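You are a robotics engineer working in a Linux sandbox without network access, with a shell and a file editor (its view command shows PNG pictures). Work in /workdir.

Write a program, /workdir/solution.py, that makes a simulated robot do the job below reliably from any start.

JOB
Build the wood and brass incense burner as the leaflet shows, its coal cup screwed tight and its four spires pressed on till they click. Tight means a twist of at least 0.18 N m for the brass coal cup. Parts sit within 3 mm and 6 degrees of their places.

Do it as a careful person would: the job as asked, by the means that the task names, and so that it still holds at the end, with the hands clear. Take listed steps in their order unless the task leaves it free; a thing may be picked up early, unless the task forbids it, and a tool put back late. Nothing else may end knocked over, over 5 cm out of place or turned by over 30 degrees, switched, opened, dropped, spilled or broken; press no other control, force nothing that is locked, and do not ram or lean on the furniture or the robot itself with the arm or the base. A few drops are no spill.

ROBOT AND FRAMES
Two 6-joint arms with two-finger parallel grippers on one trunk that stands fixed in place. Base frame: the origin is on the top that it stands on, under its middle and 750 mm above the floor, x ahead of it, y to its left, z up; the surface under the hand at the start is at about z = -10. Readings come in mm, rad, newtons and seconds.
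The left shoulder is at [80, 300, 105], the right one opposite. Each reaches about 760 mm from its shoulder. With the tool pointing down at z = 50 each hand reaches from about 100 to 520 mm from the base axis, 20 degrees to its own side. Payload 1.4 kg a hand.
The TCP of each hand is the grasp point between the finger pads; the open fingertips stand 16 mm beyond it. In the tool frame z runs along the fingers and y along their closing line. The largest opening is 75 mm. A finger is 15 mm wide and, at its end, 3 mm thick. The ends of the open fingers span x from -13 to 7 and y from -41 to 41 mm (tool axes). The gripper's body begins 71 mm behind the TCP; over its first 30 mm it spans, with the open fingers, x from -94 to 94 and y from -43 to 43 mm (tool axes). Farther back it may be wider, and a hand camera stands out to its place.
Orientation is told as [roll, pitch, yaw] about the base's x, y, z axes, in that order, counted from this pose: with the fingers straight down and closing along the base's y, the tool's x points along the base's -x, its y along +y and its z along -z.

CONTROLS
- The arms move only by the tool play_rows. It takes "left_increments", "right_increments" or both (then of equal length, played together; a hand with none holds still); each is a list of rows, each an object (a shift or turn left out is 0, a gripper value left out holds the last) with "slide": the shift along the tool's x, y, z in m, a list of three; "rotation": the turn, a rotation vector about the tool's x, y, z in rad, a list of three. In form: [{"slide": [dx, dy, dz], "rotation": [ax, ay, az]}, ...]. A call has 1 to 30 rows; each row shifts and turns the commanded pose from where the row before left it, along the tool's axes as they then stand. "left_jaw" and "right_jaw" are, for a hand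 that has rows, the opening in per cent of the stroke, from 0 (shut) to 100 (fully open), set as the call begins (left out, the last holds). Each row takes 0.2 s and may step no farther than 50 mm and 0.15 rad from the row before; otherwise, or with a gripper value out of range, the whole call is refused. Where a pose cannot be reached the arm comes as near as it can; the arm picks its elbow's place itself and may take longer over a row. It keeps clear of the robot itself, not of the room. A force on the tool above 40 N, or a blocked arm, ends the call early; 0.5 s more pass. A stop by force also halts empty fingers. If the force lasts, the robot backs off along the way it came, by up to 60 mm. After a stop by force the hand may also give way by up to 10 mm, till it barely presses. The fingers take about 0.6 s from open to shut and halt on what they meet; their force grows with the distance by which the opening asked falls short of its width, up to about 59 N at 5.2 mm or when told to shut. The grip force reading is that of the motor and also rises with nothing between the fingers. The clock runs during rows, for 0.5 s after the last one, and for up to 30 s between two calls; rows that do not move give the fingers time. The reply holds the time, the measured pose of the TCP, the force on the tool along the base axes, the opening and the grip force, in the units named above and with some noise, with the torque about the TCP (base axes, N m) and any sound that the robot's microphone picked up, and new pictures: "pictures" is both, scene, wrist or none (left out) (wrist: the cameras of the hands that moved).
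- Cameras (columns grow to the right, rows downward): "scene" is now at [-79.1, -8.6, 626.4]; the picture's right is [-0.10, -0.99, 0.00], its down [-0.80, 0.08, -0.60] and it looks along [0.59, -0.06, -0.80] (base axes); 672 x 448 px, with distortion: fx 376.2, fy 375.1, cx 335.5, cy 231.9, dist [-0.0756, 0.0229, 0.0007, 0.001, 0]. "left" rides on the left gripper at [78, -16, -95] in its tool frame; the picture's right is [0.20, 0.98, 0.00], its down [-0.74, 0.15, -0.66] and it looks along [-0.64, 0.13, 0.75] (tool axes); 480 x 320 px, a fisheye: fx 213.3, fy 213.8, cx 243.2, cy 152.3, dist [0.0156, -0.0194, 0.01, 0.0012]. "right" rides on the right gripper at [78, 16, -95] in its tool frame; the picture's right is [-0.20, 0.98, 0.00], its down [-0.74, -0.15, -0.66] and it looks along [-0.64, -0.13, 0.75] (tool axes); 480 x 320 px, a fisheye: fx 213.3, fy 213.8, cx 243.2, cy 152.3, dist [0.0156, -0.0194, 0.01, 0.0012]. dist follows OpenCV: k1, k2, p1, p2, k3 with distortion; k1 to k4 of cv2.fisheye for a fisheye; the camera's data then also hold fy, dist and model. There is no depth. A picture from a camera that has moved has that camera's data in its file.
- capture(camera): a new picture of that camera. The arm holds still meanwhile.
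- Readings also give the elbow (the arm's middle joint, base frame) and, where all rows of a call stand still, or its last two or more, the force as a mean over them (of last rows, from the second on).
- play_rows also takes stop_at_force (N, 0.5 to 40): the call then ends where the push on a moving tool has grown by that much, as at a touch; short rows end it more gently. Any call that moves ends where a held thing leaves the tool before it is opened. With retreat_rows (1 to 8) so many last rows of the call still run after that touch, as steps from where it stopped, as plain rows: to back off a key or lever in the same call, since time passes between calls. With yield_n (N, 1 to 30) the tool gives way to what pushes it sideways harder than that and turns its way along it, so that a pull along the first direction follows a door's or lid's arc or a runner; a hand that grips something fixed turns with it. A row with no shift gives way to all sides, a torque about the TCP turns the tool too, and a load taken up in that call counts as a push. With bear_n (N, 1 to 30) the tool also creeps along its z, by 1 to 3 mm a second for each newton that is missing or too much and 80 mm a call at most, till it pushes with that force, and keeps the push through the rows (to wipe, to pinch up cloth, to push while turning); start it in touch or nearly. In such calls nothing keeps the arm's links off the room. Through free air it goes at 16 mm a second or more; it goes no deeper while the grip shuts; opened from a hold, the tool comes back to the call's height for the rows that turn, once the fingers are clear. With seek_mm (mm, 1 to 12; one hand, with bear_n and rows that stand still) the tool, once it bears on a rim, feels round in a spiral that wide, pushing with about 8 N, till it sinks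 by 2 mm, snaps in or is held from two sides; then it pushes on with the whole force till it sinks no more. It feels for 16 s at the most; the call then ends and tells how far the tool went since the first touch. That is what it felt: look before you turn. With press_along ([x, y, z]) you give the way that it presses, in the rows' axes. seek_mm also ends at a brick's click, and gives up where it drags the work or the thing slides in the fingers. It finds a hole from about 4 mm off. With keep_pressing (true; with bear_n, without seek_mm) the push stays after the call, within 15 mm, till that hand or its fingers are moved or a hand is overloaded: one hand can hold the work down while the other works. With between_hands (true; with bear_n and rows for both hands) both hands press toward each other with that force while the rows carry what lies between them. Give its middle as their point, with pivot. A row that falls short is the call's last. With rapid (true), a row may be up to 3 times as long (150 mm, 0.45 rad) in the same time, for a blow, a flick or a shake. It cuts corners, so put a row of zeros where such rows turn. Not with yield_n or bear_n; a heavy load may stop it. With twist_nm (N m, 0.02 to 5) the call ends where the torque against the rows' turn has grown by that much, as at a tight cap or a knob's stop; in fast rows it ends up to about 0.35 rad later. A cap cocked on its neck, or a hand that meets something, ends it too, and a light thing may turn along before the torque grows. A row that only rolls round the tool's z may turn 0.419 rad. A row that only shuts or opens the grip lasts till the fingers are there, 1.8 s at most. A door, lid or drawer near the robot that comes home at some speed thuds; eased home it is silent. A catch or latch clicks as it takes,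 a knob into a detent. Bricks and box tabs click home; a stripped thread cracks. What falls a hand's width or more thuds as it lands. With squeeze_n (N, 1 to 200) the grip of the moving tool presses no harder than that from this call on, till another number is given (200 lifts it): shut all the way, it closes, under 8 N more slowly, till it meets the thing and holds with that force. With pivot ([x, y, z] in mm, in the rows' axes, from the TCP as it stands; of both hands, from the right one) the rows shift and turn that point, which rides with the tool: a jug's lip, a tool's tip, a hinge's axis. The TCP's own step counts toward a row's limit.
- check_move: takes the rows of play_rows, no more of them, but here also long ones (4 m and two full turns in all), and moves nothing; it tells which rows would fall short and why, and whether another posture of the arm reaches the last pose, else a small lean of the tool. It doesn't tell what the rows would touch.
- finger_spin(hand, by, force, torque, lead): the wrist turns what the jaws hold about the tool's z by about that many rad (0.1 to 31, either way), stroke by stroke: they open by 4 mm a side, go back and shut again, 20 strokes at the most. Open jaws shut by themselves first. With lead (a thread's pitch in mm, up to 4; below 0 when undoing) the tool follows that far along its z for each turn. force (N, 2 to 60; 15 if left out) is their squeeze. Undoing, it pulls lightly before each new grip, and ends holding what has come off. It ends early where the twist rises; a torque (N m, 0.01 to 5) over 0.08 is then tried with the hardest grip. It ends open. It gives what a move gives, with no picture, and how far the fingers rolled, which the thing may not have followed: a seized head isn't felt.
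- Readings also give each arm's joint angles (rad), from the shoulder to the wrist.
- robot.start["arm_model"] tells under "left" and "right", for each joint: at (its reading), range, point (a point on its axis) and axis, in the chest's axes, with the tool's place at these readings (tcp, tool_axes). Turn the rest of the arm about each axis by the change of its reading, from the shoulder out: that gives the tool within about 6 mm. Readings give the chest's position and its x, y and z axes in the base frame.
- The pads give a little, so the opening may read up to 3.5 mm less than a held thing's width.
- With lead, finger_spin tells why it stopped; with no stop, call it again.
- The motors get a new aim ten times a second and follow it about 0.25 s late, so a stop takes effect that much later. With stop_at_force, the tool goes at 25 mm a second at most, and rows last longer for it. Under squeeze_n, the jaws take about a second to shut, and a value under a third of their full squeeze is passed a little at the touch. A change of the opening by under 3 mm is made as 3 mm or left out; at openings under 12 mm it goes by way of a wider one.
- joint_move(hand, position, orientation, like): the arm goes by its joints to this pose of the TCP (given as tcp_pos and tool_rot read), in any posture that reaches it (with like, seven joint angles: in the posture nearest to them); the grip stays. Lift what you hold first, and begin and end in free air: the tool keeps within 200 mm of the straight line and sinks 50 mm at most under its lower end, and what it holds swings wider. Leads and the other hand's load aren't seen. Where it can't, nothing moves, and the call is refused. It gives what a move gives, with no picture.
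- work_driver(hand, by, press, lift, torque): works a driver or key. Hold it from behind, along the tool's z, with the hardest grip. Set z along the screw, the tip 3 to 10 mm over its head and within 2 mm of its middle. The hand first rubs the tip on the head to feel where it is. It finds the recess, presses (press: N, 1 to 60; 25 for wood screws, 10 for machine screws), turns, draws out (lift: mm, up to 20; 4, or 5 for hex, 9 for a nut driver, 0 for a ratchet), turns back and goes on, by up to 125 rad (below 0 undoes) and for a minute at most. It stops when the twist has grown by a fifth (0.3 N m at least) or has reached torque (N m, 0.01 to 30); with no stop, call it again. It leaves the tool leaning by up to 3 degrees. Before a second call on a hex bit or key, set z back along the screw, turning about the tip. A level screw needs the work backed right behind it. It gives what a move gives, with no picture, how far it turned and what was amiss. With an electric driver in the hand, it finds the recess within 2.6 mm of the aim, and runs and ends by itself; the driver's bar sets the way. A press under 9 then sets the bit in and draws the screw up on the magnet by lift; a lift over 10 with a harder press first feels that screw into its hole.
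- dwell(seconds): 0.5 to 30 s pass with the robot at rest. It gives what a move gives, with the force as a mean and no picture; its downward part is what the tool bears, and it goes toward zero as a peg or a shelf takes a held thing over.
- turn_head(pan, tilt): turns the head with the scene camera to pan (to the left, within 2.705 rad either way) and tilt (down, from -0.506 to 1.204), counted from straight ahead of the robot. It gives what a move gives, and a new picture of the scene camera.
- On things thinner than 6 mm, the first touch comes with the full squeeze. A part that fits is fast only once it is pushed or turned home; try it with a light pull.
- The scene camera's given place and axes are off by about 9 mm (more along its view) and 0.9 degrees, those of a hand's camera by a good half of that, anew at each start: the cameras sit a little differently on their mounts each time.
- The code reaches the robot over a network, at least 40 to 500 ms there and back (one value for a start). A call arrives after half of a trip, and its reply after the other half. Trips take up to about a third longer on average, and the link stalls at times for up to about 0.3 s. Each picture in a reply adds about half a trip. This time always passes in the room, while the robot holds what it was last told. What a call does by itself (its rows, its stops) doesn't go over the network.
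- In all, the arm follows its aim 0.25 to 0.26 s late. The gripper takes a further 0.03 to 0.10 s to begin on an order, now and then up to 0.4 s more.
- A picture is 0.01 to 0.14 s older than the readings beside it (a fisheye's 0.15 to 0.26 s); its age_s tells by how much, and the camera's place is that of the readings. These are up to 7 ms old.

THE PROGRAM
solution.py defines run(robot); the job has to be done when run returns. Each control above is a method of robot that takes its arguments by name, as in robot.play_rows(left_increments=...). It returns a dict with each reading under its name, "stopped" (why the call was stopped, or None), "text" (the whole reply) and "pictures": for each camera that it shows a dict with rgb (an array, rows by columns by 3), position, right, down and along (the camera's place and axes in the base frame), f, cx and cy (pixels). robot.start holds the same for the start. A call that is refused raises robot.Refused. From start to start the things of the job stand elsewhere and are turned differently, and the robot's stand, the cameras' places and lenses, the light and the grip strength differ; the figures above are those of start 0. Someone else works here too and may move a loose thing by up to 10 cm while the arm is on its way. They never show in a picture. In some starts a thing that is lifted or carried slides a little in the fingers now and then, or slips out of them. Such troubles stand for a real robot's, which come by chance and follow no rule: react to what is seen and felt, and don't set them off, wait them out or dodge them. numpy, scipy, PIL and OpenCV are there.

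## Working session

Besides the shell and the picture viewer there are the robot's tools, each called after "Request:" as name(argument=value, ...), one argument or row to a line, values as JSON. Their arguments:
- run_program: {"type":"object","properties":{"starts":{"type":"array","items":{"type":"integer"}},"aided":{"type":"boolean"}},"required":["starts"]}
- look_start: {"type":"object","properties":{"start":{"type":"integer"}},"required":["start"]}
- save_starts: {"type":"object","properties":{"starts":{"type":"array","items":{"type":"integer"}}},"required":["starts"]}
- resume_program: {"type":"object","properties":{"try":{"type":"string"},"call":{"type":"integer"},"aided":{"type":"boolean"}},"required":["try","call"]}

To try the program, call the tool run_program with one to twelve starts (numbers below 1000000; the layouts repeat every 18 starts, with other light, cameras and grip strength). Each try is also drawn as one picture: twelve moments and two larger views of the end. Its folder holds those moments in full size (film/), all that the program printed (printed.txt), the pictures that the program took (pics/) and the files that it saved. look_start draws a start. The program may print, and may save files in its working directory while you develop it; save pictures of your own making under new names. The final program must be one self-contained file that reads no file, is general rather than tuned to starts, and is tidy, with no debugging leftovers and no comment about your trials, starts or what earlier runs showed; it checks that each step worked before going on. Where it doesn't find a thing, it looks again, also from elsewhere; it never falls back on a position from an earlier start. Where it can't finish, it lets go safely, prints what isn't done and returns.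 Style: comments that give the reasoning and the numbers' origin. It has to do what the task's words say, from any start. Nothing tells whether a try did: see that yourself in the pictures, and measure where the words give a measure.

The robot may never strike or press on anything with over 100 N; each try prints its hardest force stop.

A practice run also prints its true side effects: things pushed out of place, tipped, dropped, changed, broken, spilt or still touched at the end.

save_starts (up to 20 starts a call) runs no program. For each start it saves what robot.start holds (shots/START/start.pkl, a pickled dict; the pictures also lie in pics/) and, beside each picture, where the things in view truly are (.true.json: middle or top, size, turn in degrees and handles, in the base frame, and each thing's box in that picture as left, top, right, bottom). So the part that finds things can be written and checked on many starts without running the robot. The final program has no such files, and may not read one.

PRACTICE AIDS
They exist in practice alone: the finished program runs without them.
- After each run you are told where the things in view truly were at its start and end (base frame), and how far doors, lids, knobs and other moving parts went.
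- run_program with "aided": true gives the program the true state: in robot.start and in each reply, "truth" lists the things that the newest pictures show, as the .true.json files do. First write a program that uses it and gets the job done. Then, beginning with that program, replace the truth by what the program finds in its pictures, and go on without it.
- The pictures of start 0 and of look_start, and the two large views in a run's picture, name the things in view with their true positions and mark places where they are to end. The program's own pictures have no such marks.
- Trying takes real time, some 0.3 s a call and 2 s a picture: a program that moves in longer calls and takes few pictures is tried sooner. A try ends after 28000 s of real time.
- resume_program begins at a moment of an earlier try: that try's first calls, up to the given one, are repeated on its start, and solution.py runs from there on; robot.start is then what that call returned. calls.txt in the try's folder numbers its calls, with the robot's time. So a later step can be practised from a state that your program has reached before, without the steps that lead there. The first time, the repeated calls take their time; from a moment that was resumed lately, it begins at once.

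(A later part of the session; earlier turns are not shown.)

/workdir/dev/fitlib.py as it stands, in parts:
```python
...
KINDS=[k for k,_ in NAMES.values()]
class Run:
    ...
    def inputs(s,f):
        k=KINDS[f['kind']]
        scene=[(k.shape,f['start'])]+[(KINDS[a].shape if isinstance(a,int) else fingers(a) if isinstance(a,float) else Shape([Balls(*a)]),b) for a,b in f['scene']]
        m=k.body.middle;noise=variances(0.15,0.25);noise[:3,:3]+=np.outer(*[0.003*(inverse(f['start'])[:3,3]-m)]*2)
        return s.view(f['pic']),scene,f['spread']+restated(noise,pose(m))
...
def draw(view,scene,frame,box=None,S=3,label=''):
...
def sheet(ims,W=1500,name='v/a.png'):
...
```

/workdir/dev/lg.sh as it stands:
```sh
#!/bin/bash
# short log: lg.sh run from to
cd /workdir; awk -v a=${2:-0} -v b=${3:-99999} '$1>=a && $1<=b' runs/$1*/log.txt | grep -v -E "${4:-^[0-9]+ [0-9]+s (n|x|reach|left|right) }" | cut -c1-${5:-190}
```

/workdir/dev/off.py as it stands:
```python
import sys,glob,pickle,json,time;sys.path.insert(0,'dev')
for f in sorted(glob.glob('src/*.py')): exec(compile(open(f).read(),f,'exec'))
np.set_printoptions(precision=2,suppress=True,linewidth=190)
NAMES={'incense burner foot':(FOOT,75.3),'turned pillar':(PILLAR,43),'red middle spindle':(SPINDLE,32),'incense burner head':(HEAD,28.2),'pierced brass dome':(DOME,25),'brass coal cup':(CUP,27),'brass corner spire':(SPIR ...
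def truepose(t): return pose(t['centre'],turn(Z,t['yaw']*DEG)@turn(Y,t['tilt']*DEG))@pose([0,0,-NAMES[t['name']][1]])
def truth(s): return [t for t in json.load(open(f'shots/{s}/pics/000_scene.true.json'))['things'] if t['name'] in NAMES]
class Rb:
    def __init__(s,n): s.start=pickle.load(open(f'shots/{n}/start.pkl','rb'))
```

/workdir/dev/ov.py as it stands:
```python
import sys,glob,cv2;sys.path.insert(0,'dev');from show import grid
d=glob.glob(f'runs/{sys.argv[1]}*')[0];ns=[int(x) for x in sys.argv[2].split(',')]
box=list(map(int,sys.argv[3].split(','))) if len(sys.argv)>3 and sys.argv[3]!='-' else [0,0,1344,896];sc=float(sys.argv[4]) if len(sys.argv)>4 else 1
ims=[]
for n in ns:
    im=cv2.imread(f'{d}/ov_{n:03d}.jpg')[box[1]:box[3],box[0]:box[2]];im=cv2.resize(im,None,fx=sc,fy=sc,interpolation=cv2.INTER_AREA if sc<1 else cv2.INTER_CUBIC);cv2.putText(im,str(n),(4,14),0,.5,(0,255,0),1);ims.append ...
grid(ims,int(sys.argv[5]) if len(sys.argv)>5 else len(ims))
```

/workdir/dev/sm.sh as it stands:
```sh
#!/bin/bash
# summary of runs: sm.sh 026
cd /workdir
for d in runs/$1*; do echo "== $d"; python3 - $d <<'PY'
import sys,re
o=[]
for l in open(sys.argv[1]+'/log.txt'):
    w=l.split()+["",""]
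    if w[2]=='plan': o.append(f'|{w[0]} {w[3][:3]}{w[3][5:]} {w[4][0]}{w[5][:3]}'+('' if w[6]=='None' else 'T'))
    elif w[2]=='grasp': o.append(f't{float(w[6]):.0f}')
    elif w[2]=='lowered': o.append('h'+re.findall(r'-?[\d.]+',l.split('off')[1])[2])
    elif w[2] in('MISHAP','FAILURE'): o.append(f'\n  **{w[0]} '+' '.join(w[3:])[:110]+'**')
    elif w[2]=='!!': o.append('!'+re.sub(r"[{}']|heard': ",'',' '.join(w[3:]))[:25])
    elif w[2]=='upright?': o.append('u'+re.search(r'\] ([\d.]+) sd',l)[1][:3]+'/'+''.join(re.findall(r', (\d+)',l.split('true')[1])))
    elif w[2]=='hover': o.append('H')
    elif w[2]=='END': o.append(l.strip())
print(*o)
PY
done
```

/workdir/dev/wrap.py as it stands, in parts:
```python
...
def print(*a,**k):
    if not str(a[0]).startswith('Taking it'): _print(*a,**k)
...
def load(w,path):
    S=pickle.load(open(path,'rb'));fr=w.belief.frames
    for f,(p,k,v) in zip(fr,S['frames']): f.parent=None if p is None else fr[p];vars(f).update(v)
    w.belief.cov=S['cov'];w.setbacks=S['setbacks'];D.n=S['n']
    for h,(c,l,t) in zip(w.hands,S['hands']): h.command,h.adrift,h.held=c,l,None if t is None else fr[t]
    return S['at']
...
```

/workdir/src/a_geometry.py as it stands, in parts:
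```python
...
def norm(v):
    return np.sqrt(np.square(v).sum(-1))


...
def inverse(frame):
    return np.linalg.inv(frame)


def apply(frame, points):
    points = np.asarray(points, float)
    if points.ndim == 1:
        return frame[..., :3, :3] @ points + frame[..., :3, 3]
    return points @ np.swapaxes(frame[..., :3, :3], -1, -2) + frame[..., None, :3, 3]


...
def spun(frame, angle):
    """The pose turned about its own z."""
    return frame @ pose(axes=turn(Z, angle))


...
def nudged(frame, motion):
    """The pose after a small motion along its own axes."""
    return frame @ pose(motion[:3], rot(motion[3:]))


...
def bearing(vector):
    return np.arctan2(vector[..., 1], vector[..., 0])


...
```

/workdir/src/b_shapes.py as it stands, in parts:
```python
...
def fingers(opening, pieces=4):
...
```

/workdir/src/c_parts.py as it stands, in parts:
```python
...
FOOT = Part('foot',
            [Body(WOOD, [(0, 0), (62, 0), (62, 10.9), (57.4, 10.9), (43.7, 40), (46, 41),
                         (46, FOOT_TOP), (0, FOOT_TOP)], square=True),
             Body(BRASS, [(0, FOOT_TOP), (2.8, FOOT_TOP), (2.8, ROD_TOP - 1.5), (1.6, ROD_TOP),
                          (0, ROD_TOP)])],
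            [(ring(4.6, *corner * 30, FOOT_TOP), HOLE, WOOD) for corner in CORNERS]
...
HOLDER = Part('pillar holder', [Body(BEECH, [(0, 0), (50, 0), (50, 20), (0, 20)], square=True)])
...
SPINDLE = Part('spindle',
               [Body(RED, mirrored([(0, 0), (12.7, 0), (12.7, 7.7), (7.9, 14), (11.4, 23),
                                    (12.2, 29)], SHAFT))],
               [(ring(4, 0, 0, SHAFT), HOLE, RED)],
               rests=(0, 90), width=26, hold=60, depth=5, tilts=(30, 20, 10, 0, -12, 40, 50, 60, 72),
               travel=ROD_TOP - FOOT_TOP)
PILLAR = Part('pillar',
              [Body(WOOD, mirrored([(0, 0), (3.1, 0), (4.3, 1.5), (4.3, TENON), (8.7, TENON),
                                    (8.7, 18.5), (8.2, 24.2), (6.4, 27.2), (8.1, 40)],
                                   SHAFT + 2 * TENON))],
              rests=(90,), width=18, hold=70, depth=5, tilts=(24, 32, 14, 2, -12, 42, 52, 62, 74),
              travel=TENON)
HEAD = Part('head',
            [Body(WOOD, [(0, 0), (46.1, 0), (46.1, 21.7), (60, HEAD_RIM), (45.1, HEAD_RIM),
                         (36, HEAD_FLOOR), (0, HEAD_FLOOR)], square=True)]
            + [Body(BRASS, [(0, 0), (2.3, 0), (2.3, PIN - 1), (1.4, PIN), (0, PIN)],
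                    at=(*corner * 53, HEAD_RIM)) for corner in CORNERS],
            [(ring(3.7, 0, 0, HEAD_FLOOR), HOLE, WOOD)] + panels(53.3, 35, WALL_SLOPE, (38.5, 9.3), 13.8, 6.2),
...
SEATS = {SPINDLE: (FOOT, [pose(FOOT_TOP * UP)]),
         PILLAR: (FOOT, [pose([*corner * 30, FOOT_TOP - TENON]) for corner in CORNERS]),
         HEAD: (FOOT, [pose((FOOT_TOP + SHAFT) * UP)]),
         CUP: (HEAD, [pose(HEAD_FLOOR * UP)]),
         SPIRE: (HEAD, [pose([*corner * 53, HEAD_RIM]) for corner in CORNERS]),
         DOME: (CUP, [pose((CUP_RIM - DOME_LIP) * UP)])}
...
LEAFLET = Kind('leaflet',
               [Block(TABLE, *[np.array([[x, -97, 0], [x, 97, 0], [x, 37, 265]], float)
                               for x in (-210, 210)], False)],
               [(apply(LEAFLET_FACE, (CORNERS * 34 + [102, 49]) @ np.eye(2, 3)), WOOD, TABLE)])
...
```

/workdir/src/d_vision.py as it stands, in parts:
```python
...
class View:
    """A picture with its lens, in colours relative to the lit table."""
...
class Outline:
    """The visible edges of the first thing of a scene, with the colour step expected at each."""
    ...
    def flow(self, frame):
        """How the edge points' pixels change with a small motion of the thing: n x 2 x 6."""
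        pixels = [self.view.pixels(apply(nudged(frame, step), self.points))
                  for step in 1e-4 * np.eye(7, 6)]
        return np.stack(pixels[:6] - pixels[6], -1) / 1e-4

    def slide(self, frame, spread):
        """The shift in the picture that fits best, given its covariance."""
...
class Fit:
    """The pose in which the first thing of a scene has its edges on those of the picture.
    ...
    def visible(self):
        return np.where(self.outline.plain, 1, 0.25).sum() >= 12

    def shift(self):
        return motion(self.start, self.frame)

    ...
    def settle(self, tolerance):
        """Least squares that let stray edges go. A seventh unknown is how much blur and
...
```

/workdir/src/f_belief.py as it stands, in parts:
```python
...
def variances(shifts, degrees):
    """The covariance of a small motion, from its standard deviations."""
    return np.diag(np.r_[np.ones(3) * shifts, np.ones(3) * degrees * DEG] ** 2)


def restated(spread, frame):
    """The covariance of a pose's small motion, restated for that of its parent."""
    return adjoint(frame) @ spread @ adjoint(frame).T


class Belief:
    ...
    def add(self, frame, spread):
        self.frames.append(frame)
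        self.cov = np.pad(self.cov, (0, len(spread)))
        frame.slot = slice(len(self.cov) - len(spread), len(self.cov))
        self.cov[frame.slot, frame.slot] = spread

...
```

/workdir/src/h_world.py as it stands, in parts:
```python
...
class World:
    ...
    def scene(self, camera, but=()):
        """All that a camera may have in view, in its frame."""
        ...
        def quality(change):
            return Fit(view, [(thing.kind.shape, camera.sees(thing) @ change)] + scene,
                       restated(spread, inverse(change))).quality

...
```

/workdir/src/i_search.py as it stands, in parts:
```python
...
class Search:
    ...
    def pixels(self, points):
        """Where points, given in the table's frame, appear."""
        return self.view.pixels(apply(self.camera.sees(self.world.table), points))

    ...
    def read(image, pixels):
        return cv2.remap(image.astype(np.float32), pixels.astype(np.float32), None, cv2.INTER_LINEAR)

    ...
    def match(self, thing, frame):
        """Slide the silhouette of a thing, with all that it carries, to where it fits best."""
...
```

```bash
cd /workdir && bash dev/lg.sh 053_start80 0 40 "zzz" 170 | grep -v -E " (n|x|reach|adopt) " | cut -c1-150; bash dev/sm.sh 053_start80 | cut -c1-330 | head -8; python3 dev/ov.py 053_start80 9,10,13,17 200,100,760,560 1.2 2; grep -c MISHAP runs/053*/log.txt | tr '\n' ' '; grep MISHAP runs/053*/log.txt | grep -v next | cut -c10-150
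```

```text
7 15s   pic1 s:
8 15s   pic2 s: leafl+93(5.7,-1.1)
9 18s   pic3 s:
10 18s   pic4 s: head+72(1.3,2.4)
11 26s   pic5 s:
11 26s ADVANCE spindle
11 26s plan spind left 0.1 None 0.27
14 32s   pic6 l: foot+58(10.8,9.3) cup+52(12.3,13.3) spind+62(5.0,2.5)
16 35s   pic7 l: foot+85(1.9,9.7) cup+76(11.8,2.6) spind+84(4.7,5.6)
18 38s   pic8 l: foot+87(1.1,-0.5) cup+71(1.9,-0.5) spind+85(0.2,-0.2)
22 44s grasp left spind tilt 29.9 push [-0.1 0.1 -0.2] tz 28 10 F [ 0.4 0.9 -0.7] w 23.6
24 46s   pic9 l: spind+81(0.2,-0.2)
24 46s place left spind 
25 51s TRUE spin(380,-6,194 y-72 t2)
27 52s   pic10 l: foot+83(6.8,3.4) spind+76(0.0,0.1)
28 52s   pic11 s: foot+89(12.8,-6.2) spind+82(15.0,1.9)
31 55s   pic12 l: foot+81(2.8,2.2) spind+76(6.2,2.9)
35 59s lower off [ 0.5 -0.1 102. ] [-0. -0.1 0. ] push [-0.1 0.2 0.5] tz 3 10 F [-0.4 0.1 -0. ] w 23.6 sd [ 2.1 1.8 2.1 0.5 0.7 14. ]
40 66s lowered None off [ 0.8 -0.2 92.1] [-0.8 -1.8 0. ] push [ 1.3 -1.2 -4.2] tz -10 20 F [ 1.6 -0.5 -4.3] w 23.6
== runs/053_start80
|11 spi l0.1 t30 h92.1 h92.1 h92. h92.2 h95.8 h96.4 h0.1 
  **128 the spindle does not sit right  ** |129 spi l0.3 t30 h0.5 |168 pil1 r0.1 
  **175 the pillar is not where it was  ** H H H |192 pil0 r0.2 t24 h1.3 u0.1/ 
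  **234 next  ** |236 pil2 l0.4 t32 h-0.3 u0.2/1 
  **392 next  ** |394 pil1 l0.0 t24 h0.3 u0.8/1 u0.0/0 
  **471 the pillar has slipped  ** 
  **474 next  ** |476 pil0 l3.3 
runs/053_start72/log.txt:3 runs/053_start73/log.txt:3 runs/053_start75/log.txt:4 runs/053_start76/log.txt:3 runs/053_start78/log.txt:4 runs/053_start80/log.txt:8 runs/053_start81/log.txt:3 runs/053_start82/log.txt:3 runs/053_start83/log.txt:3 runs/053_start84/log.txt:3 runs/053_start85/log.txt:3 runs/053_start86/log.txt:3 start75/log.txt:308 373s MISHAP the right arm stopped: stopped in row 1 (right hand): the held thing left the tool; the commanded pose is now
start78/log.txt:403 496s MISHAP the left hand met something on its way
start80/log.txt:128 169s MISHAP the spindle does not sit right
start80/log.txt:175 239s MISHAP the pillar is not where it was
start80/log.txt:471 607s MISHAP the pillar has slipped
start80/log.txt:479 620s MISHAP the pillar is not where it was
start80/log.txt:492 646s MISHAP the pillar is not where it was
```

View /workdir/v/a.png

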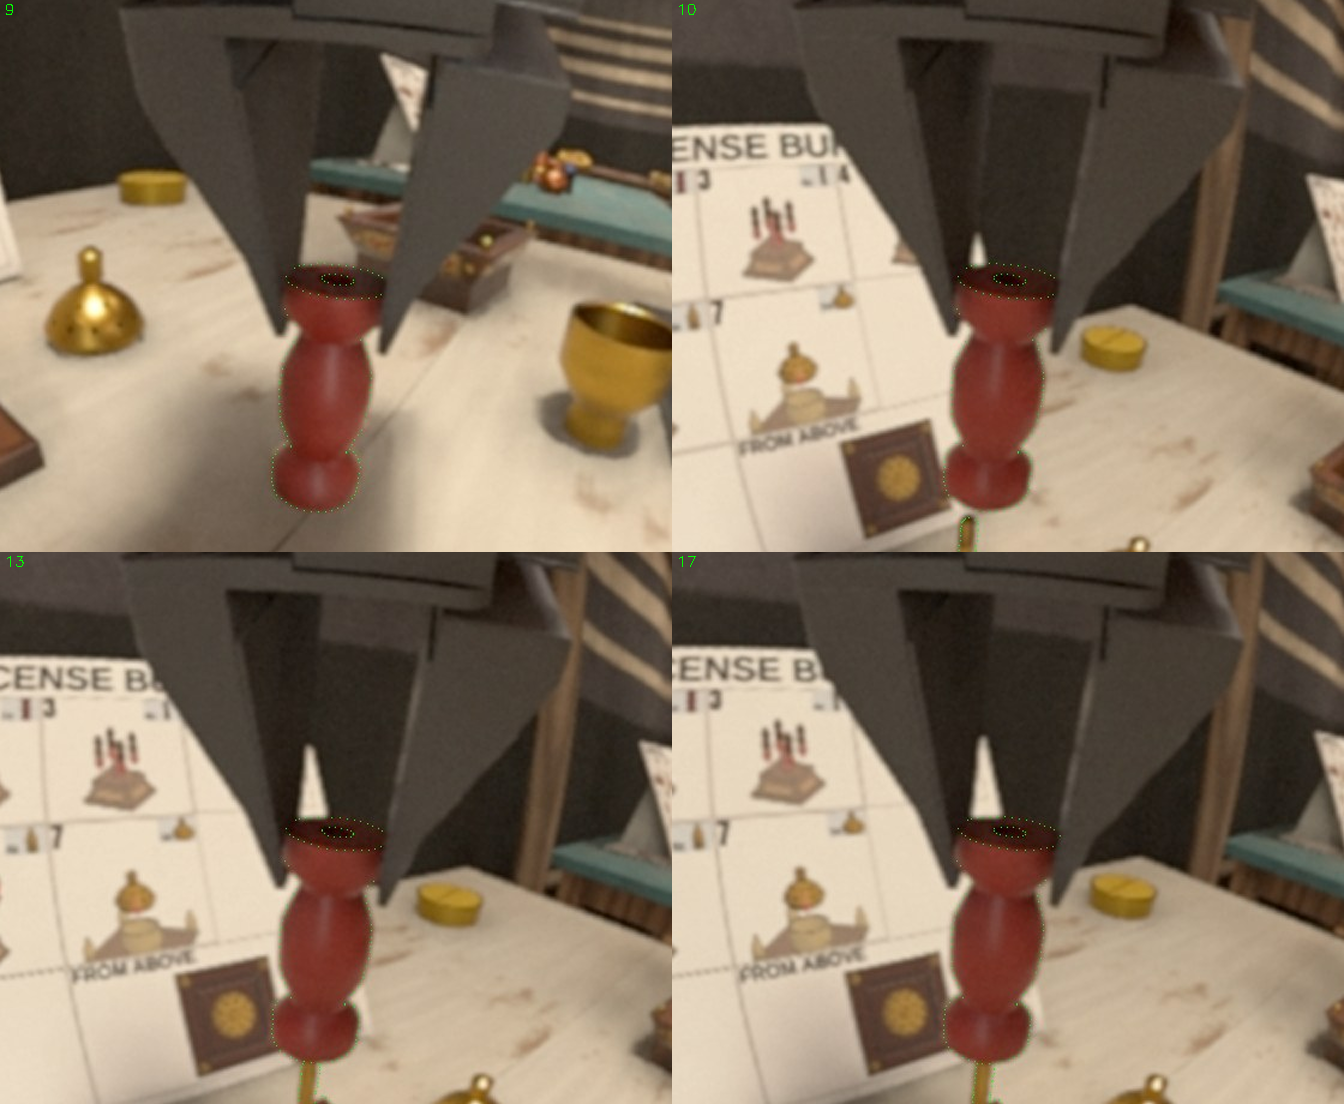

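```bash
cd /workdir && bash dev/lg.sh 053_start80 0 11 "zzz" 170 | grep adopt | cut -d' ' -f4- | tr '\n' ';'; echo; tail -2 runs/053_start80/log.txt; bash dev/lg.sh 053_start80 120 234 "zzz" 190 | grep -v -E " (n|x|reach|lower) "; python3 - <<'E'
import cv2,numpy as np
d='runs/053_start80/'
a=cv2.imread(d+'ov_006.jpg');b=cv2.imread(d+'ov_011.jpg')[130:770,330:1030]
cv2.imwrite('v/a.png',np.hstack([a,b]))
E
```

```text
leafl [605.5 45.2 88.3] 0 True;head [ 243.4 -334.1 24. ] 0 True;holde [156.1 128.6 10. ] 0 True;foot [374. 3.2 26.7] 0 True;polis [ 604.9 -411.3 14. ] 0 True;cup [ 128.1 -191.3 27. ] 0 True;dome [ 371.3 -132.6 25.2] 0 True;spind [220. -87.1 32. ] 0 True;spire0 [239.8 428.7 7.3] 90 True;spire1 [251.9 367.3 7.3] 90 True;spire2 [193.8 258.8 7.3] 90 True;spire3 [249.6 126.8 7.3] 90 True;
614 791s left [[ 0.6 0.4 -1.2 -0.3 -0.8 -0.5] [ 0. -0.4 -0.2 -0.7 0.2 0. ] [ 0. -0. 0. -0. -0. 0. ]] [-6.5 -6.2 -1.2] [-0.1 1.3 -3.1]
614 791s right [[-5.8 -0. -0.6 -2. 2.2 -1.2] [ 0. -0.3 0.1 -0.1 -0. -0. ] [ 0. 0. 0. -0. 0. -0. ]] [-0.7 11.4 -2. ] [ 3. -0.8 -0.6]
124 164s lowered None off [ 2.3 -0.5 0.1] [-0.2 -0.5 -0. ] push [ 0.3 -0.4 -3.3] tz 23 20 F [ 1.3 -1.7 -1.7] w 23.6
125 165s TRUE spin(388,-7,76 y-71 t1)
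128 169s   pic19 l: foot+78(3.0,0.9) spind+71(1.3,0.2)
128 169s sits spind False [ 3.4 -1.2 -1.2] 0.01
128 169s MISHAP the spindle does not sit right
128 169s DISENGAGE
129 171s ADVANCE spindle
129 171s sits spind False [ 3.4 -1.2 -1.2] 0.01
129 171s plan spind left 0.3 None 0.16
132 174s   pic20 l: foot+84(0.3,-0.0) dome+68(0.9,-0.1) spind+77(0.5,-0.5)
134 177s   pic21 l: foot+78(2.2,0.4) spind+78(0.3,-0.4)
136 179s   pic22 l: foot+82(0.6,-0.1) spind+74(0.2,-0.4)
137 182s grasp left spind tilt 30.1 push [ 0.3 -0.1 -1.1] tz -30 0 F [ 0.4 1.5 -1.6] w 24.8
142 190s   pic23 l: spind+81(0.6,-0.8)
142 190s place left spind 
145 194s   pic24 l: foot+89(1.1,0.1) spind+74(0.0,-0.1)
146 194s   pic25 s: foot+91(0.2,0.3) spind+88(3.7,2.1)
148 196s   pic26 l: foot+91(2.0,0.8) spind+74(3.5,-1.8)
163 216s lowered None off [ 2.6 -0.6 0.5] [-0. -0.7 -0.1] push [ 0.2 -0.2 -3.1] tz -26 70 F [-0.4 1. -2.9] w 24.8
167 221s   pic27 l: foot+79(2.0,-0.1) spind+78(0.2,-0.1)
167 221s sits spind True [ 1. -0.6 -0.5] 0.1
168 221s   pic28 l: foot+81(0.0,-0.0) spind+76(0.0,-0.1)
168 221s ADVANCE pillar
168 221s plan pilla1 right 0.15 None 0.52
173 236s   pic29 r: holde+44(51.9,2.5) pilla0-6 pilla1-1 pilla3+42(12.1,-6.3)
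175 239s   pic30 r: holde-6 pilla0+98(11.8,-0.3) pilla1-9 pilla2-4 pilla3-9
175 239s MISHAP the pillar is not where it was
175 239s DISENGAGE
177 242s   pic31 r:
178 242s   pic32 s:
178 242s hover [381.1 -3. 60. ]
181 252s   pic33 r: foot-6 spind-35
181 252s hover [381.7 -3.8 77.5]
184 260s   pic34 r: foot-10 spind+98(46.2,32.6)
185 260s   pic35 r: holde+94(31.1,-8.1) pilla0+80(2.0,0.9) pilla2+85(0.2,-0.4) pilla3+97(10.4,0.6) dome+99(28.2,33.9) pilla1+62(1.2,1.3)
185 260s adopt pilla1 [146. 287.1 8.7] 90 True
186 260s   pic36 s: head+78(0.1,0.4) holde+90(23.9,-5.5) pilla0+95(0.6,-0.2) pilla1-4 pilla2+95(0.3,0.3) pilla3+94(3.2,3.0) cup-21 spire0+99(0.2,0.1) spire1+100(0.1,-0.0) spire2+100(0.0,0.0)
186 260s hover [411. -12.3 60. ]
191 276s   pic37 l: foot+87(3.5,-0.0)
191 276s adopt foot [387.5 -0.1 26.7] 0 True
192 279s   pic38 s:
192 279s ADVANCE pillar
192 279s plan pilla0 right 0.26 None 0.54
197 292s   pic39 r: holde+55(19.8,-1.6) pilla0+61(16.4,-5.1) pilla3-5 spire2-0 spire3-0
199 296s   pic40 r: holde+63(1.7,-0.1) pilla0+67(1.5,1.2) pilla2-11 pilla3+45(7.6,3.0) spire2-0 spire3-0
201 300s   pic41 r: holde-0 pilla0+80(0.6,2.5) pilla2-10 pilla3+46(0.4,1.3) spire3-0
205 305s   pic42 r:
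206 308s grasp right pilla0 tilt 24.16 push [ 0.1 0.2 -1. ] tz 23 0 F [-0.6 -0.7 -0.8] w 16.6
207 308s   pic43 r:
208 311s TRUE pill(142,145,63 y-90 t1)
209 311s   pic44 r: pilla0+75(1.4,1.1)
209 311s place right pilla0 
210 317s TRUE pill(380,48,105 y-144 t3)
211 318s TRUE pill(207,142,43 y-92 t22) pill(380,49,102 y-144 t3)
212 318s   pic45 r: foot-5 spind-11 pilla0+97(0.0,0.5)
213 318s   pic46 s: foot+88(1.4,-0.7) pilla0+45(5.1,-0.7)
214 320s TRUE pill(381,46,89 y-144 t3)
215 321s TRUE pill(381,44,92 y-144 t3)
216 321s   pic47 r: foot-3 spind-5 pilla0+96(0.0,0.3)
219 325s TRUE pill(382,44,86 y-144 t2)
222 329s TRUE pill(381,44,83 y-144 t3)
224 332s TRUE pill(381,44,79 y-144 t3)
225 333s TRUE pill(381,44,76 y-144 t3)
226 335s lowered None off [-0.4 -0.3 1.3] [ 0.4 -0.1 0.2] push [ 0.2 0.1 -1.7] tz 6 -20 F [4. 2.5 0.1] w 16.6
227 335s   pic48 r: foot-4 spind-11 pilla0+92(0.1,0.1)
227 335s upright? [ 0. -0. 1.] 0.17 sd [0.4 0.6 3. 0.9 0.7 4.9] push [ 0.2 0.1 -1.7] true []
228 335s   pic49 r:
229 337s TRUE pill(381,48,76 y-142 t4)
230 338s TRIALS 99@1>99
232 342s TRUE pill(380,121,-1 y177 t90)
233 342s   pic50 r: foot-14 pilla0-13 spind-5
234 342s   pic51 s: foot+90(0.1,0.2) pilla0+72(6.7,1.0)
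234 342s MISHAP next
234 342s DISENGAGE
```

View /workdir/v/a.png

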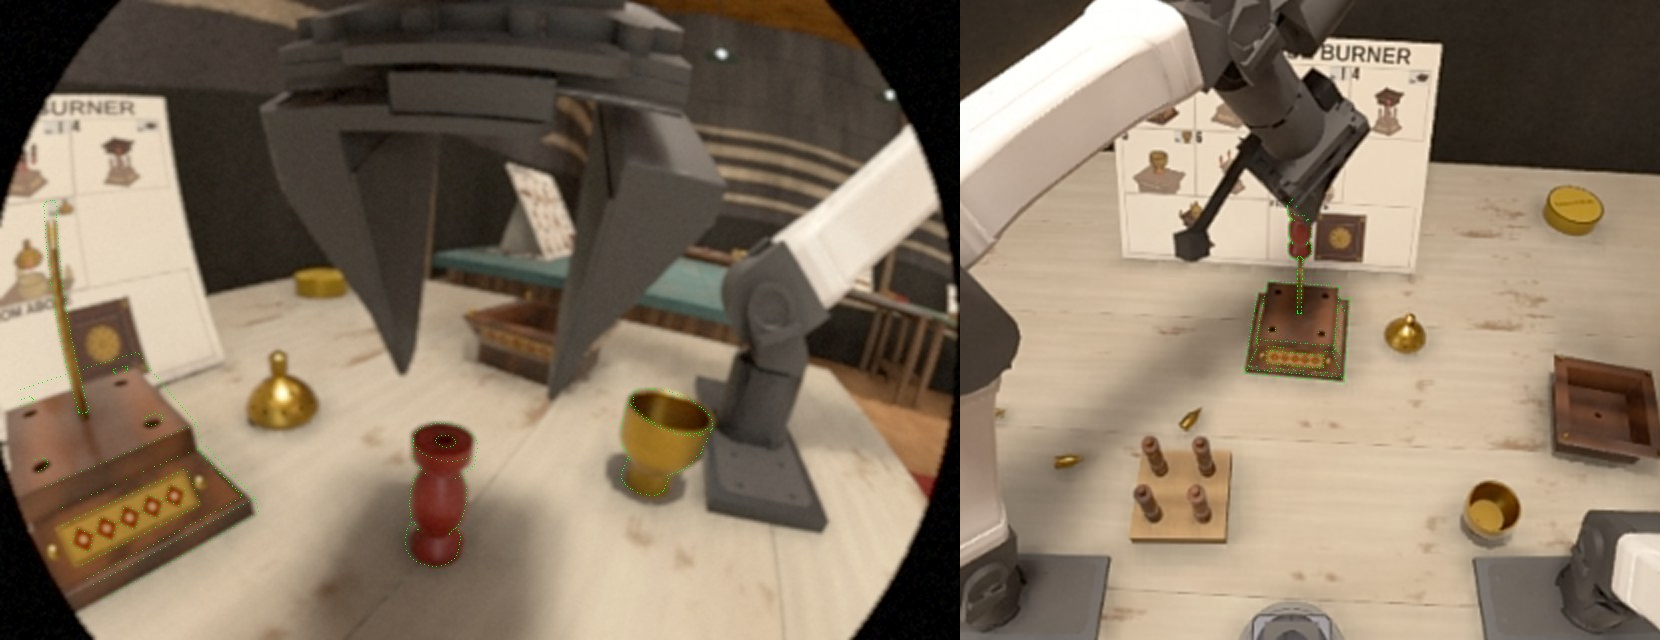

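```bash
cd /workdir && export OMP_NUM_THREADS=1; cat > dev/wide.py <<'E'
exec(open('dev/fitlib.py').read())
out=[]
for d in sorted(glob.glob('runs/0[45]0_*')+glob.glob('runs/053_*')):
    R=Run(d[5:]);cams=[None]+[c for n,k,r in R.rec[1:] for c in r.get('pictures',{})];seen=set()
    for f in R.fits:
        c=cams[f['pic']]
        if c!='scene' and c not in seen:
            seen.add(c);fs=[g for g in R.fits if g['pic']==f['pic']]
            out.append((d[5:],R.pics[f['pic']],fs))
pickle.dump(out,open('/tmp/first.pkl','wb'))
for d,p,fs in out: print(d[:3]+d[9:],*[KINDS[f['kind']].name.split()[-1][:3]+('?' if f['result'] is None else f"{f['result']*100:.0f}") for f in fs],end=' | ')
E
python3 dev/wide.py
```

```text
04037 spi84 | 04037 foo93 hol80 pil88 pil74 pil95 pil95 spi92 spi100 | 04038 hol? pil81 pil? pil? spi98 | 04038 hol90 pil94 pil94 pil68 pil92 spi? spi? | 04039 hol71 pil91 pil? spi89 spi93 spi90 | 04039 hol85 spi? spi87 | 04041 hol? pil? spi93 spi93 | 04041 foo93 hol98 pil99 pil96 pil71 pil97 | 04042 spi98 | 04042 hol53 pil93 pil99 pil97 pil51 spi100 | 04043 hea0 hol94 pil98 pil95 dom0 spi85 spi? | 04043 hol85 pil88 pil92 pil95 pil96 spi87 | 04044 foo95 cup? spi85 | 04044 hol89 pil59 pil64 pil87 spi78 | 04045 spi83 | 04045 hol68 pil98 pil95 pil99 pil99 spi98 spi100 | 04047 foo96 hol92 pil96 pil95 pil94 spi70 spi83 | 04047 hol95 pil99 pil94 pil94 pil97 | 04049 spi86 spi? spi82 | 04049 hol0 pil89 pil92 pil98 pil94 spi100 | 04050 foo52 hea91 spi80 | 04050 hol77 pil82 pil81 pil82 pil94 spi80 | 04051 hea87 hol98 pil96 pil93 pil89 pil92 spi68 | 04051 hea69 hol92 pil85 spi100 | 0501000 foo90 hea84 spi95 | 0501000 hol? pil? pil? spi92 spi95 | 0501010 hol? pil96 pil91 pil? spi98 | 0501010 hol84 pil94 pil90 pil71 pil89 spi? spi100 | 0501013 spi91 spi93 | 0501013 hol77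 pil95 pil99 pil90 pil90 | 0501014 spi94 | 0501014 hol79 pil97 pil71 pil92 | 0501015 hea58 hol89 pil98 pil100 pil97 pil84 spi96 | 0501015 foo? hea95 hol92 pil98 pil? pil100 pil98 cup? spi? spi? | 0501016 foo89 cup90 spi74 | 0501016 hol91 pil98 | 05054 foo88 hol? pil98 pil100 pil? spi78 spi? spi68 | 05054 hol97 pil97 spi? spi60 | 05058 hol89 pil93 pil92 spi94 spi? spi? | 05058 hol89 pil97 pil97 pil84 pil95 | 05064 foo91 hea95 pil94 pil93 spi0 spi? spi? spi? | 05064 foo97 hol89 pil? pil? pil? pil96 spi96 spi91 | 05066 spi92 | 05066 hol58 pil91 pil96 pil93 pil80 | 05070 spi89 spi? spi66 | 05070 foo56 hol97 pil95 pil97 pil66 spi73 | 05071 foo? spi66 | 05071 foo71 hol90 pil? spi83 | 05372 foo89 hol100 pil98 pil100 pil? spi58 spi? spi47 | 05372 hol98 pil86 spi100 spi77 | 05373 spi87 | 05373 foo94 hol93 pil81 pil0 pil96 pil90 spi95 spi100 | 05375 hol? pil? pil? spi92 spi84 spi82 | 05376 hol57 pil74 pil89 spi90 spi? spi? | 05376 hol70 pil98 pil95 pil87 pil82 | 05378 spi91 | 05378 foo? hol89 pil85 pil98 pil97 pil48 | 05380 foo59 cup50 spi63 | 05380 hol54 pil0 pil0 pil? pil52 | 05381 spi88 | 05381 hol57 pil98 pil62 pil98 pil97 spi0 | 05382 foo87 hea83 spi95 | 05382 hol? pil? pil97 spi96 spi85 | 05383 foo100 hol99 pil98 pil87 pil95 spi69 spi80 | 05383 hol88 pil92 pil63 pil97 pil93 spi96 | 05384 spi94 | 05384 hol68 pil94 pil98 pil85 pil93 | 05385 spi83 spi100 spi89 | 05385 hol74 pil91 spi86 | 05386 foo0 hea46 spi85 | 05386 hol98 pil91 spi? | 
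```

```bash
cd /workdir && export OMP_NUM_THREADS=1; grep -h END runs/050*/log.txt | head -3; cat > /tmp/b.py <<'E'
exec(open('dev/fitlib.py').read())
out=pickle.load(open('/tmp/first.pkl','rb'))
class R(Run):
    def __init__(s,p): s.vv=View(p)
    def view(s,n): return s.vv
class F2(Fit):
    def __init__(self, view, scene, spread,sched,jolt=np.zeros(6)):
        shape, start = scene[0]
        self.start, self.prior = start, spread
        self.frame, self.spread, self.quality = start, spread, 0.0
        self.outline = Outline(view, scene)
        if not self.visible(): return
        mean = self.outline.flow(start).mean(0)
        wander = mean @ spread @ mean.T + np.eye(2);gain=spread @ mean.T @ inverse(wander)
        s=nudged(start,jolt-gain@mean@jolt);self.outline=Outline(view, [(shape, s)] + scene[1:])
        if not self.visible(): return
        self.frame = nudged(s, gain @ self.outline.slide(s, wander))
        for reach in sched:
            self.outline = Outline(view, [(shape, self.frame)] + scene[1:])
            if not self.visible(): return
            self.outline.match(self.frame, reach)
            self.settle(reach / 4)
        self.quality = self.outline.quality(self.frame)
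rng=np.random.default_rng(0);A=[]
for d,p,fs in out:
    f=next((f for f in fs if f['result'] is not None),None);v,sc,t=R(p).inputs(f)
    q=[F2(v,sc,t,s).quality for s in[(6,4,3,2,2),(6,6,6,4,3,2,2),(12,9,6,4,3,2,2),(16,12,9,6,6,4,3,2,2)]]
    J=[F2(v,sc,t,(9,6,4,3,2,2),rng.multivariate_normal(np.zeros(6),t)).quality for _ in range(8)]
    A.append(q+[max(J[:2]),max(J[:4]),max(J)])
    if min(q)<.8: print(d[:3]+d[9:],KINDS[f['kind']].name[-4:],*(np.array(q)*100).astype(int),'J',*(np.array(J)*100).astype(int))
A=np.array(A);print(A.mean(0),(A<A.max(1)[:,None]-.1).sum(0))
E
time python3 /tmp/b.py
```

```text
793 1162s END cpu 107.22
774 1310s END cpu 94.97
781 1494s END cpu 110.97
04039 lder 70 70 62 57 J 60 0 57 70 70 61 65 61
04042 lder 52 52 48 46 J 78 80 48 81 77 81 51 50
04043 head 40 57 51 51 J 51 91 91 91 43 48 54 91
04045 lder 67 67 67 67 J 67 41 33 67 50 40 67 39
04049 lder 34 34 47 45 J 45 45 46 31 36 45 45 35
04050 foot 51 90 90 90 J 90 37 51 90 90 39 36 38
04050 lder 76 77 77 76 J 77 77 77 76 77 77 76 77
04051 head 87 87 87 42 J 44 87 87 37 87 87 40 87
04051 head 69 69 58 57 J 69 52 69 69 56 52 53 69
0501013 lder 77 77 77 77 J 77 20 33 77 77 26 23 27
0501014 lder 79 79 79 79 J 52 52 79 79 79 79 52 79
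0501015 head 58 58 58 58 J 58 44 44 54 58 54 46 54
05066 lder 57 57 57 57 J 57 41 57 40 57 43 57 57
05070 foot 56 55 50 54 J 25 49 42 19 82 48 82 56
05071 ndle 66 65 66 65 J 66 65 66 65 27 66 67 66
05071 foot 70 70 70 70 J 70 71 70 70 70 71 70 70
05376 lder 56 71 64 64 J 64 51 64 64 42 51 52 53
05376 lder 70 70 70 70 J 70 70 47 70 23 70 26 70
05380 foot 58 88 88 88 J 88 88 29 88 88 88 88 88
05380 lder 53 53 70 70 J 27 53 38 44 44 25 23 29
05381 lder 57 57 57 57 J 57 44 56 57 57 57 19 57
05384 lder 68 68 68 67 J 67 67 68 67 68 67 67 67
05385 ndle 83 83 83 49 J 83 83 83 83 83 83 83 83
05385 lder 73 73 73 73 J 73 73 73 73 71 71 73 73
05386 foot 30 28 40 46 J 39 11 14 94 28 17 31 29
[0.81 0.82 0.83 0.82 0.82 0.84 0.85] [9 6 5 8 6 2 1]
real	1m58.305s
user	1m55.339s
sys	0m1.249s
```

```bash
cd /workdir && export OMP_NUM_THREADS=1; cat > /tmp/c.py <<'E'
exec(open('/tmp/b.py').read().split('rng=')[0])
ims=[]
for d,p,fs in out:
    f=next((f for f in fs if f['result'] is not None),None)
    if KINDS[f['kind']] in(HOLDER,HEAD) and f['result']<.72:
        v,sc,t=R(p).inputs(f);a=Fit(v,sc,t);ims.append(draw(v,sc,a.frame,S=2,label=d[:3]+d[9:]))
sheet(ims,1400)
E
python3 /tmp/c.py
```

```text
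(no output)
```

View /workdir/v/a.png

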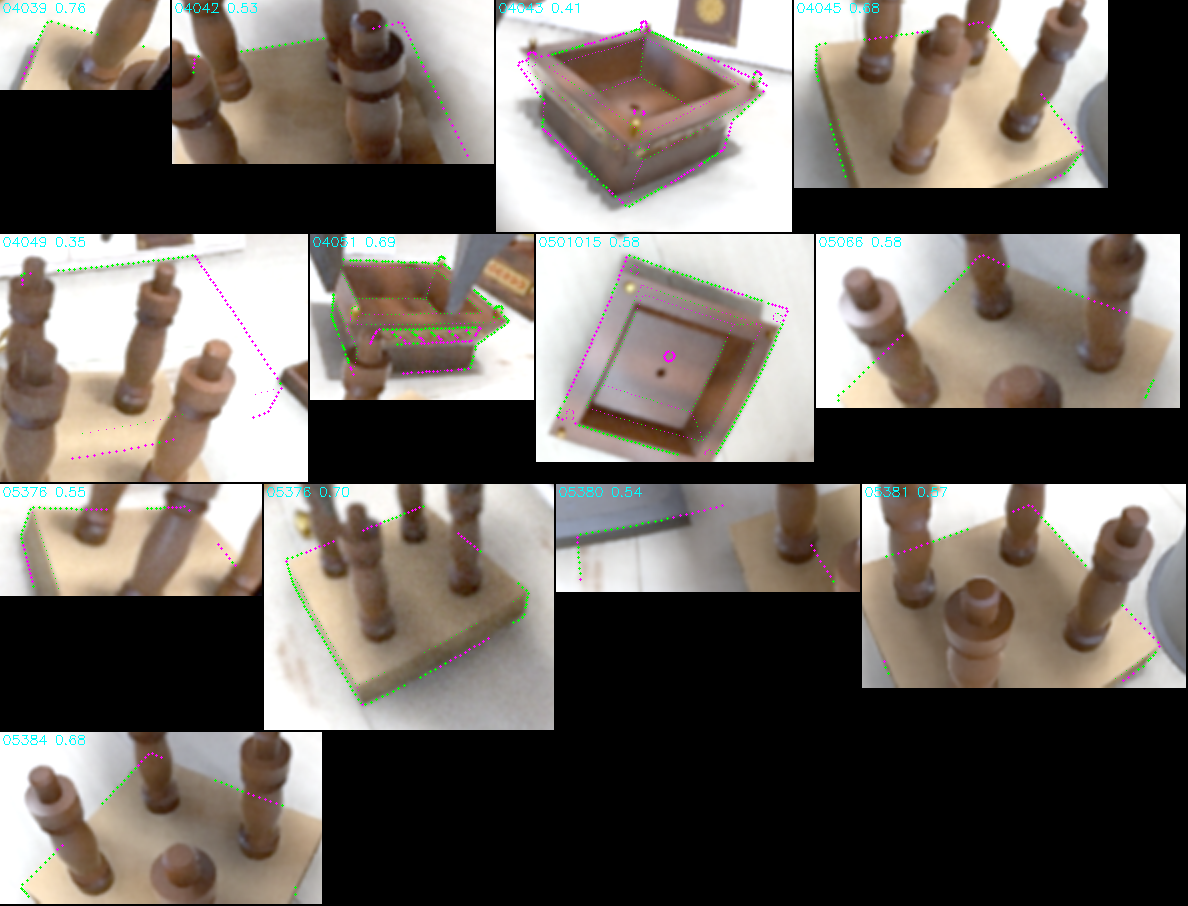

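```bash
cd /workdir && export OMP_NUM_THREADS=1; cat > /tmp/d.py <<'E'
exec(open('dev/fitlib.py').read())
ims=[];Q=collections.defaultdict(list);keep=[]
for d in sorted(glob.glob('runs/050_*')+glob.glob('runs/040_*')):
    if d.endswith(('66','51')): continue
    R=Run(d[5:])
    for f in R.fits:
        if f['result'] is None: continue
        v=R.view(f['pic']);k=KINDS[f['kind']];Q[k.name,v.fisheye].append(f['result'])
        if k is LEAFLET: continue
        j=norm(v.pixels(apply(f['end'],k.skin))-v.pixels(apply(f['start'],k.skin))).mean() if k.body.square else norm(v.pixels(apply(f['end'],k.body.middle))-v.pixels(apply(f['start'],k.body.middle)))
        if 0<f['result']<.68 and j>4:
            v,sc,t=R.inputs(f);im=draw(v,sc,f['end'],S=2,label=f"{d[14:]}.{f['pic']}");s=min(1,200/max(im.shape));ims.append((f['result'],cv2.resize(im,None,fx=s,fy=s,interpolation=cv2.INTER_AREA)))
for k in sorted(Q): q=np.array(Q[k]);print(k,len(q),(q==0).sum(),np.percentile(q[q>0],[2,10,50]))
print(len(ims));sheet([i for _,i in sorted(ims,key=lambda a:a[0])],1500)
E
python3 /tmp/d.py
```

```text
('coal cup', False) 175 7 [0.55 0.59 0.71]
('coal cup', True) 814 80 [0.47 0.54 0.7 ]
('dome', False) 78 0 [0.47 0.64 0.97]
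('dome', True) 217 9 [0.51 0.72 0.9 ]
('foot', False) 404 1 [0.78 0.84 0.88]
('foot', True) 1087 3 [0.74 0.82 0.91]
('head', False) 240 0 [0.69 0.8  0.89]
('head', True) 1230 11 [0.69 0.79 0.88]
('leaflet', False) 22 0 [0.53 0.73 0.89]
('pillar', False) 521 8 [0.62 0.71 0.89]
('pillar', True) 2725 75 [0.55 0.67 0.9 ]
('pillar holder', False) 86 0 [0.64 0.7  0.96]
('pillar holder', True) 506 3 [0.63 0.74 0.9 ]
('spindle', False) 191 1 [0.63 0.71 0.86]
('spindle', True) 611 4 [0.5  0.65 0.81]
('spire', False) 374 12 [0.7  0.84 0.95]
('spire', True) 1950 180 [0.49 0.61 0.88]
('tin of polish', False) 19 0 [0.73 0.95 0.99]
21
```

View /workdir/v/a.png

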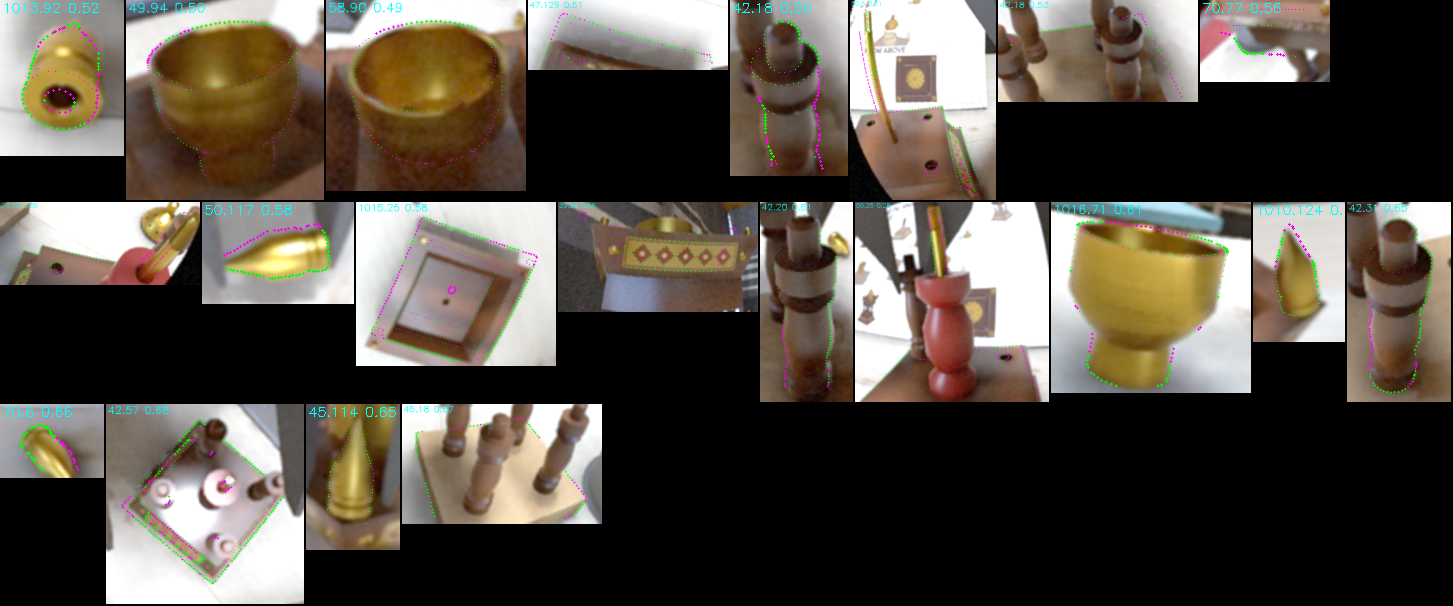

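```bash
cd /workdir && export OMP_NUM_THREADS=1; cat > dev/up.py <<'E'
exec(open('dev/fitlib.py').read())
import os
if not os.path.exists('/tmp/up.pkl'):
    data=[]
    for d in sorted(glob.glob('runs/053_*')):
        if d.endswith('80'): continue
        R=Run(d[5:]);pairs,trials=pickle.load(open(d+'/exp.pkl','rb'))
        for name,a,b,F,B,Tl,oa,ob in pairs:
            if name in('rel0',): data.append((int(d[-2:]),R.pics[b],F,B,Tl,oa,ob))
    pickle.dump(data,open('/tmp/up.pkl','wb'))
data=[]
for s,p,F,B,Tl,oa,ob in pickle.load(open('/tmp/up.pkl','rb')):
    v=View(p);rest=[(fingers(oa),Tl),(fingers(ob),Tl),(SPINDLE.shape,B@SEATS[SPINDLE][1][0])]
    f=Fit(v,[(FOOT.shape,B),(PILLAR.shape,F)]+rest,variances(1.5,.5));Bb=f.frame
    seat=spun(min(SEATS[PILLAR][1],key=lambda s:norm((B@s-F)[:3,3])),bearing((inverse(B)@Tl)[:3,1])-np.pi/2)
    data.append((s,v,Bb@seat,[(FOOT.shape,Bb)]+rest,f,seat))
def test(shape,show=False):
    rows=[]
    for s,v,S,rest,ff,seat in data:
        f=Fit(v,[(shape,S)]+rest,variances([.35,.35,1.5],[1.4,1.4,.01]));m=f.shift()/U
        g=Fit(v,[(shape,S)]+rest,variances(3,.01)).shift()
        h=Fit(v,[(shape,S)]+rest,variances(3,[2,2,.01])).shift()/U
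        k=Fit(v,[(shape,S)]+rest,variances([.35,.35,.05],[1.4,1.4,.01])).shift()/U
        rows.append([s,m[4],-m[3],m[0],m[2],g[0],g[1],g[2],h[4],k[4],f.quality,*(np.sqrt(restated(ff.spread,inverse(seat)).diagonal())/U)[[0,2,4]]])
    r=np.array(rows);print('start leanx leany x z | free xyz | freelean | seated lean | q | footsd');print(r.mean(0),'\n',r.std(0))
    if show:
        for s in np.unique(r[:,0]): print(int(s),r[r[:,0]==s,1],r[r[:,0]==s,9],r[r[:,0]==s,5])
if __name__=='__main__': test(PILLAR.shape,True)
E
python3 dev/up.py
```

```text
start leanx leany x z | free xyz | freelean | seated lean | q | footsd
[79.55  0.04 -0.06 -0.02  0.22 -0.81 -0.11  0.6  -0.04  0.32  0.76  0.2   0.26  0.2 ] 
 [4.74 0.28 0.25 0.03 0.27 0.9  0.58 0.74 0.5  0.37 0.13 0.04 0.04 0.07]
72 [-0.07 -0.05  0.51  0.49] [0.01 0.32 0.53 0.74] [ 0.55 -0.9  -1.27 -0.86]
73 [-0.24 -0.16 -0.06  0.44] [-0.2   0.34  0.35  0.16] [-0.63 -0.55 -2.4  -2.61]
75 [-0.56 -0.13 -0.25 -0.1 ] [-0.11 -0.01 -0.07  0.75] [-1.07 -0.68 -1.14 -1.04]
76 [0.47 0.06 0.3  0.14] [-0.07  0.49  0.97  0.75] [ 0.59 -0.33 -1.54 -0.02]
78 [-0.63 -0.04 -0.06 -0.02] [-0.33  0.56  0.14  1.13] [-1.07 -0.77 -0.98 -0.47]
81 [-0.19  0.09  0.01  0.16] [0.41 0.25 0.62 1.05] [-0.69  1.88 -1.78 -1.07]
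82 [0.22 0.19 0.02 0.21] [0.   0.81 0.43 0.74] [-0.27 -0.94  0.06 -1.02]
83 [ 0.22 -0.06 -0.2   0.32] [ 0.17 -0.13 -0.15  0.56] [ 0.49  0.63 -0.84 -1.78]
84 [-0.19 -0.41 -0.14 -0.33] [-0.18  0.3   0.61  0.23] [-0.24 -1.48 -1.61 -2.12]
85 [ 0.22  0.08 -0.07  0.18] [-0.24  0.1   0.1   0.65] [ 0.05  0.94 -1.94 -1.51]
86 [0.05 0.03 0.63 0.51] [-0.05  0.06  0.72  0.57] [-1.24 -1.08 -1.79 -1.2 ]
```

```bash
cd /workdir && export OMP_NUM_THREADS=1; cat > /tmp/e.py <<'E'
exec(open('dev/up.py').read().split('if __name__')[0])
ims=[]
for s,v,S,rest,ff,seat in data[3::4][:5]+data[0::4][:3]:
    im=draw(v,[(PILLAR.shape,S)]+rest,S,S=5,label=str(s));ims.append(im)
sheet(ims,2400)
print([t for t in truth(3) if 'turned' in t['name'] or 'foot' in t['name']][:2])
E
python3 /tmp/e.py
```

```text
[{'name': 'incense burner foot', 'centre': [400.0, -187.0, 66.0], 'size': [124.0, 124.0, 151.0], 'yaw': -49.0, 'tilt': 0, 'foot_top_z': [-10.0, 141.0], 'box': [352, 192, 418, 260]}, {'name': 'turned pillar', 'centre': [319.0, 62.0, 42.0], 'size': [18.0, 18.0, 86.0], 'yaw': -94.0, 'tilt': 0, 'foot_top_z': [-1.0, 85.0], 'box': [284, 241, 294, 263]}]
```

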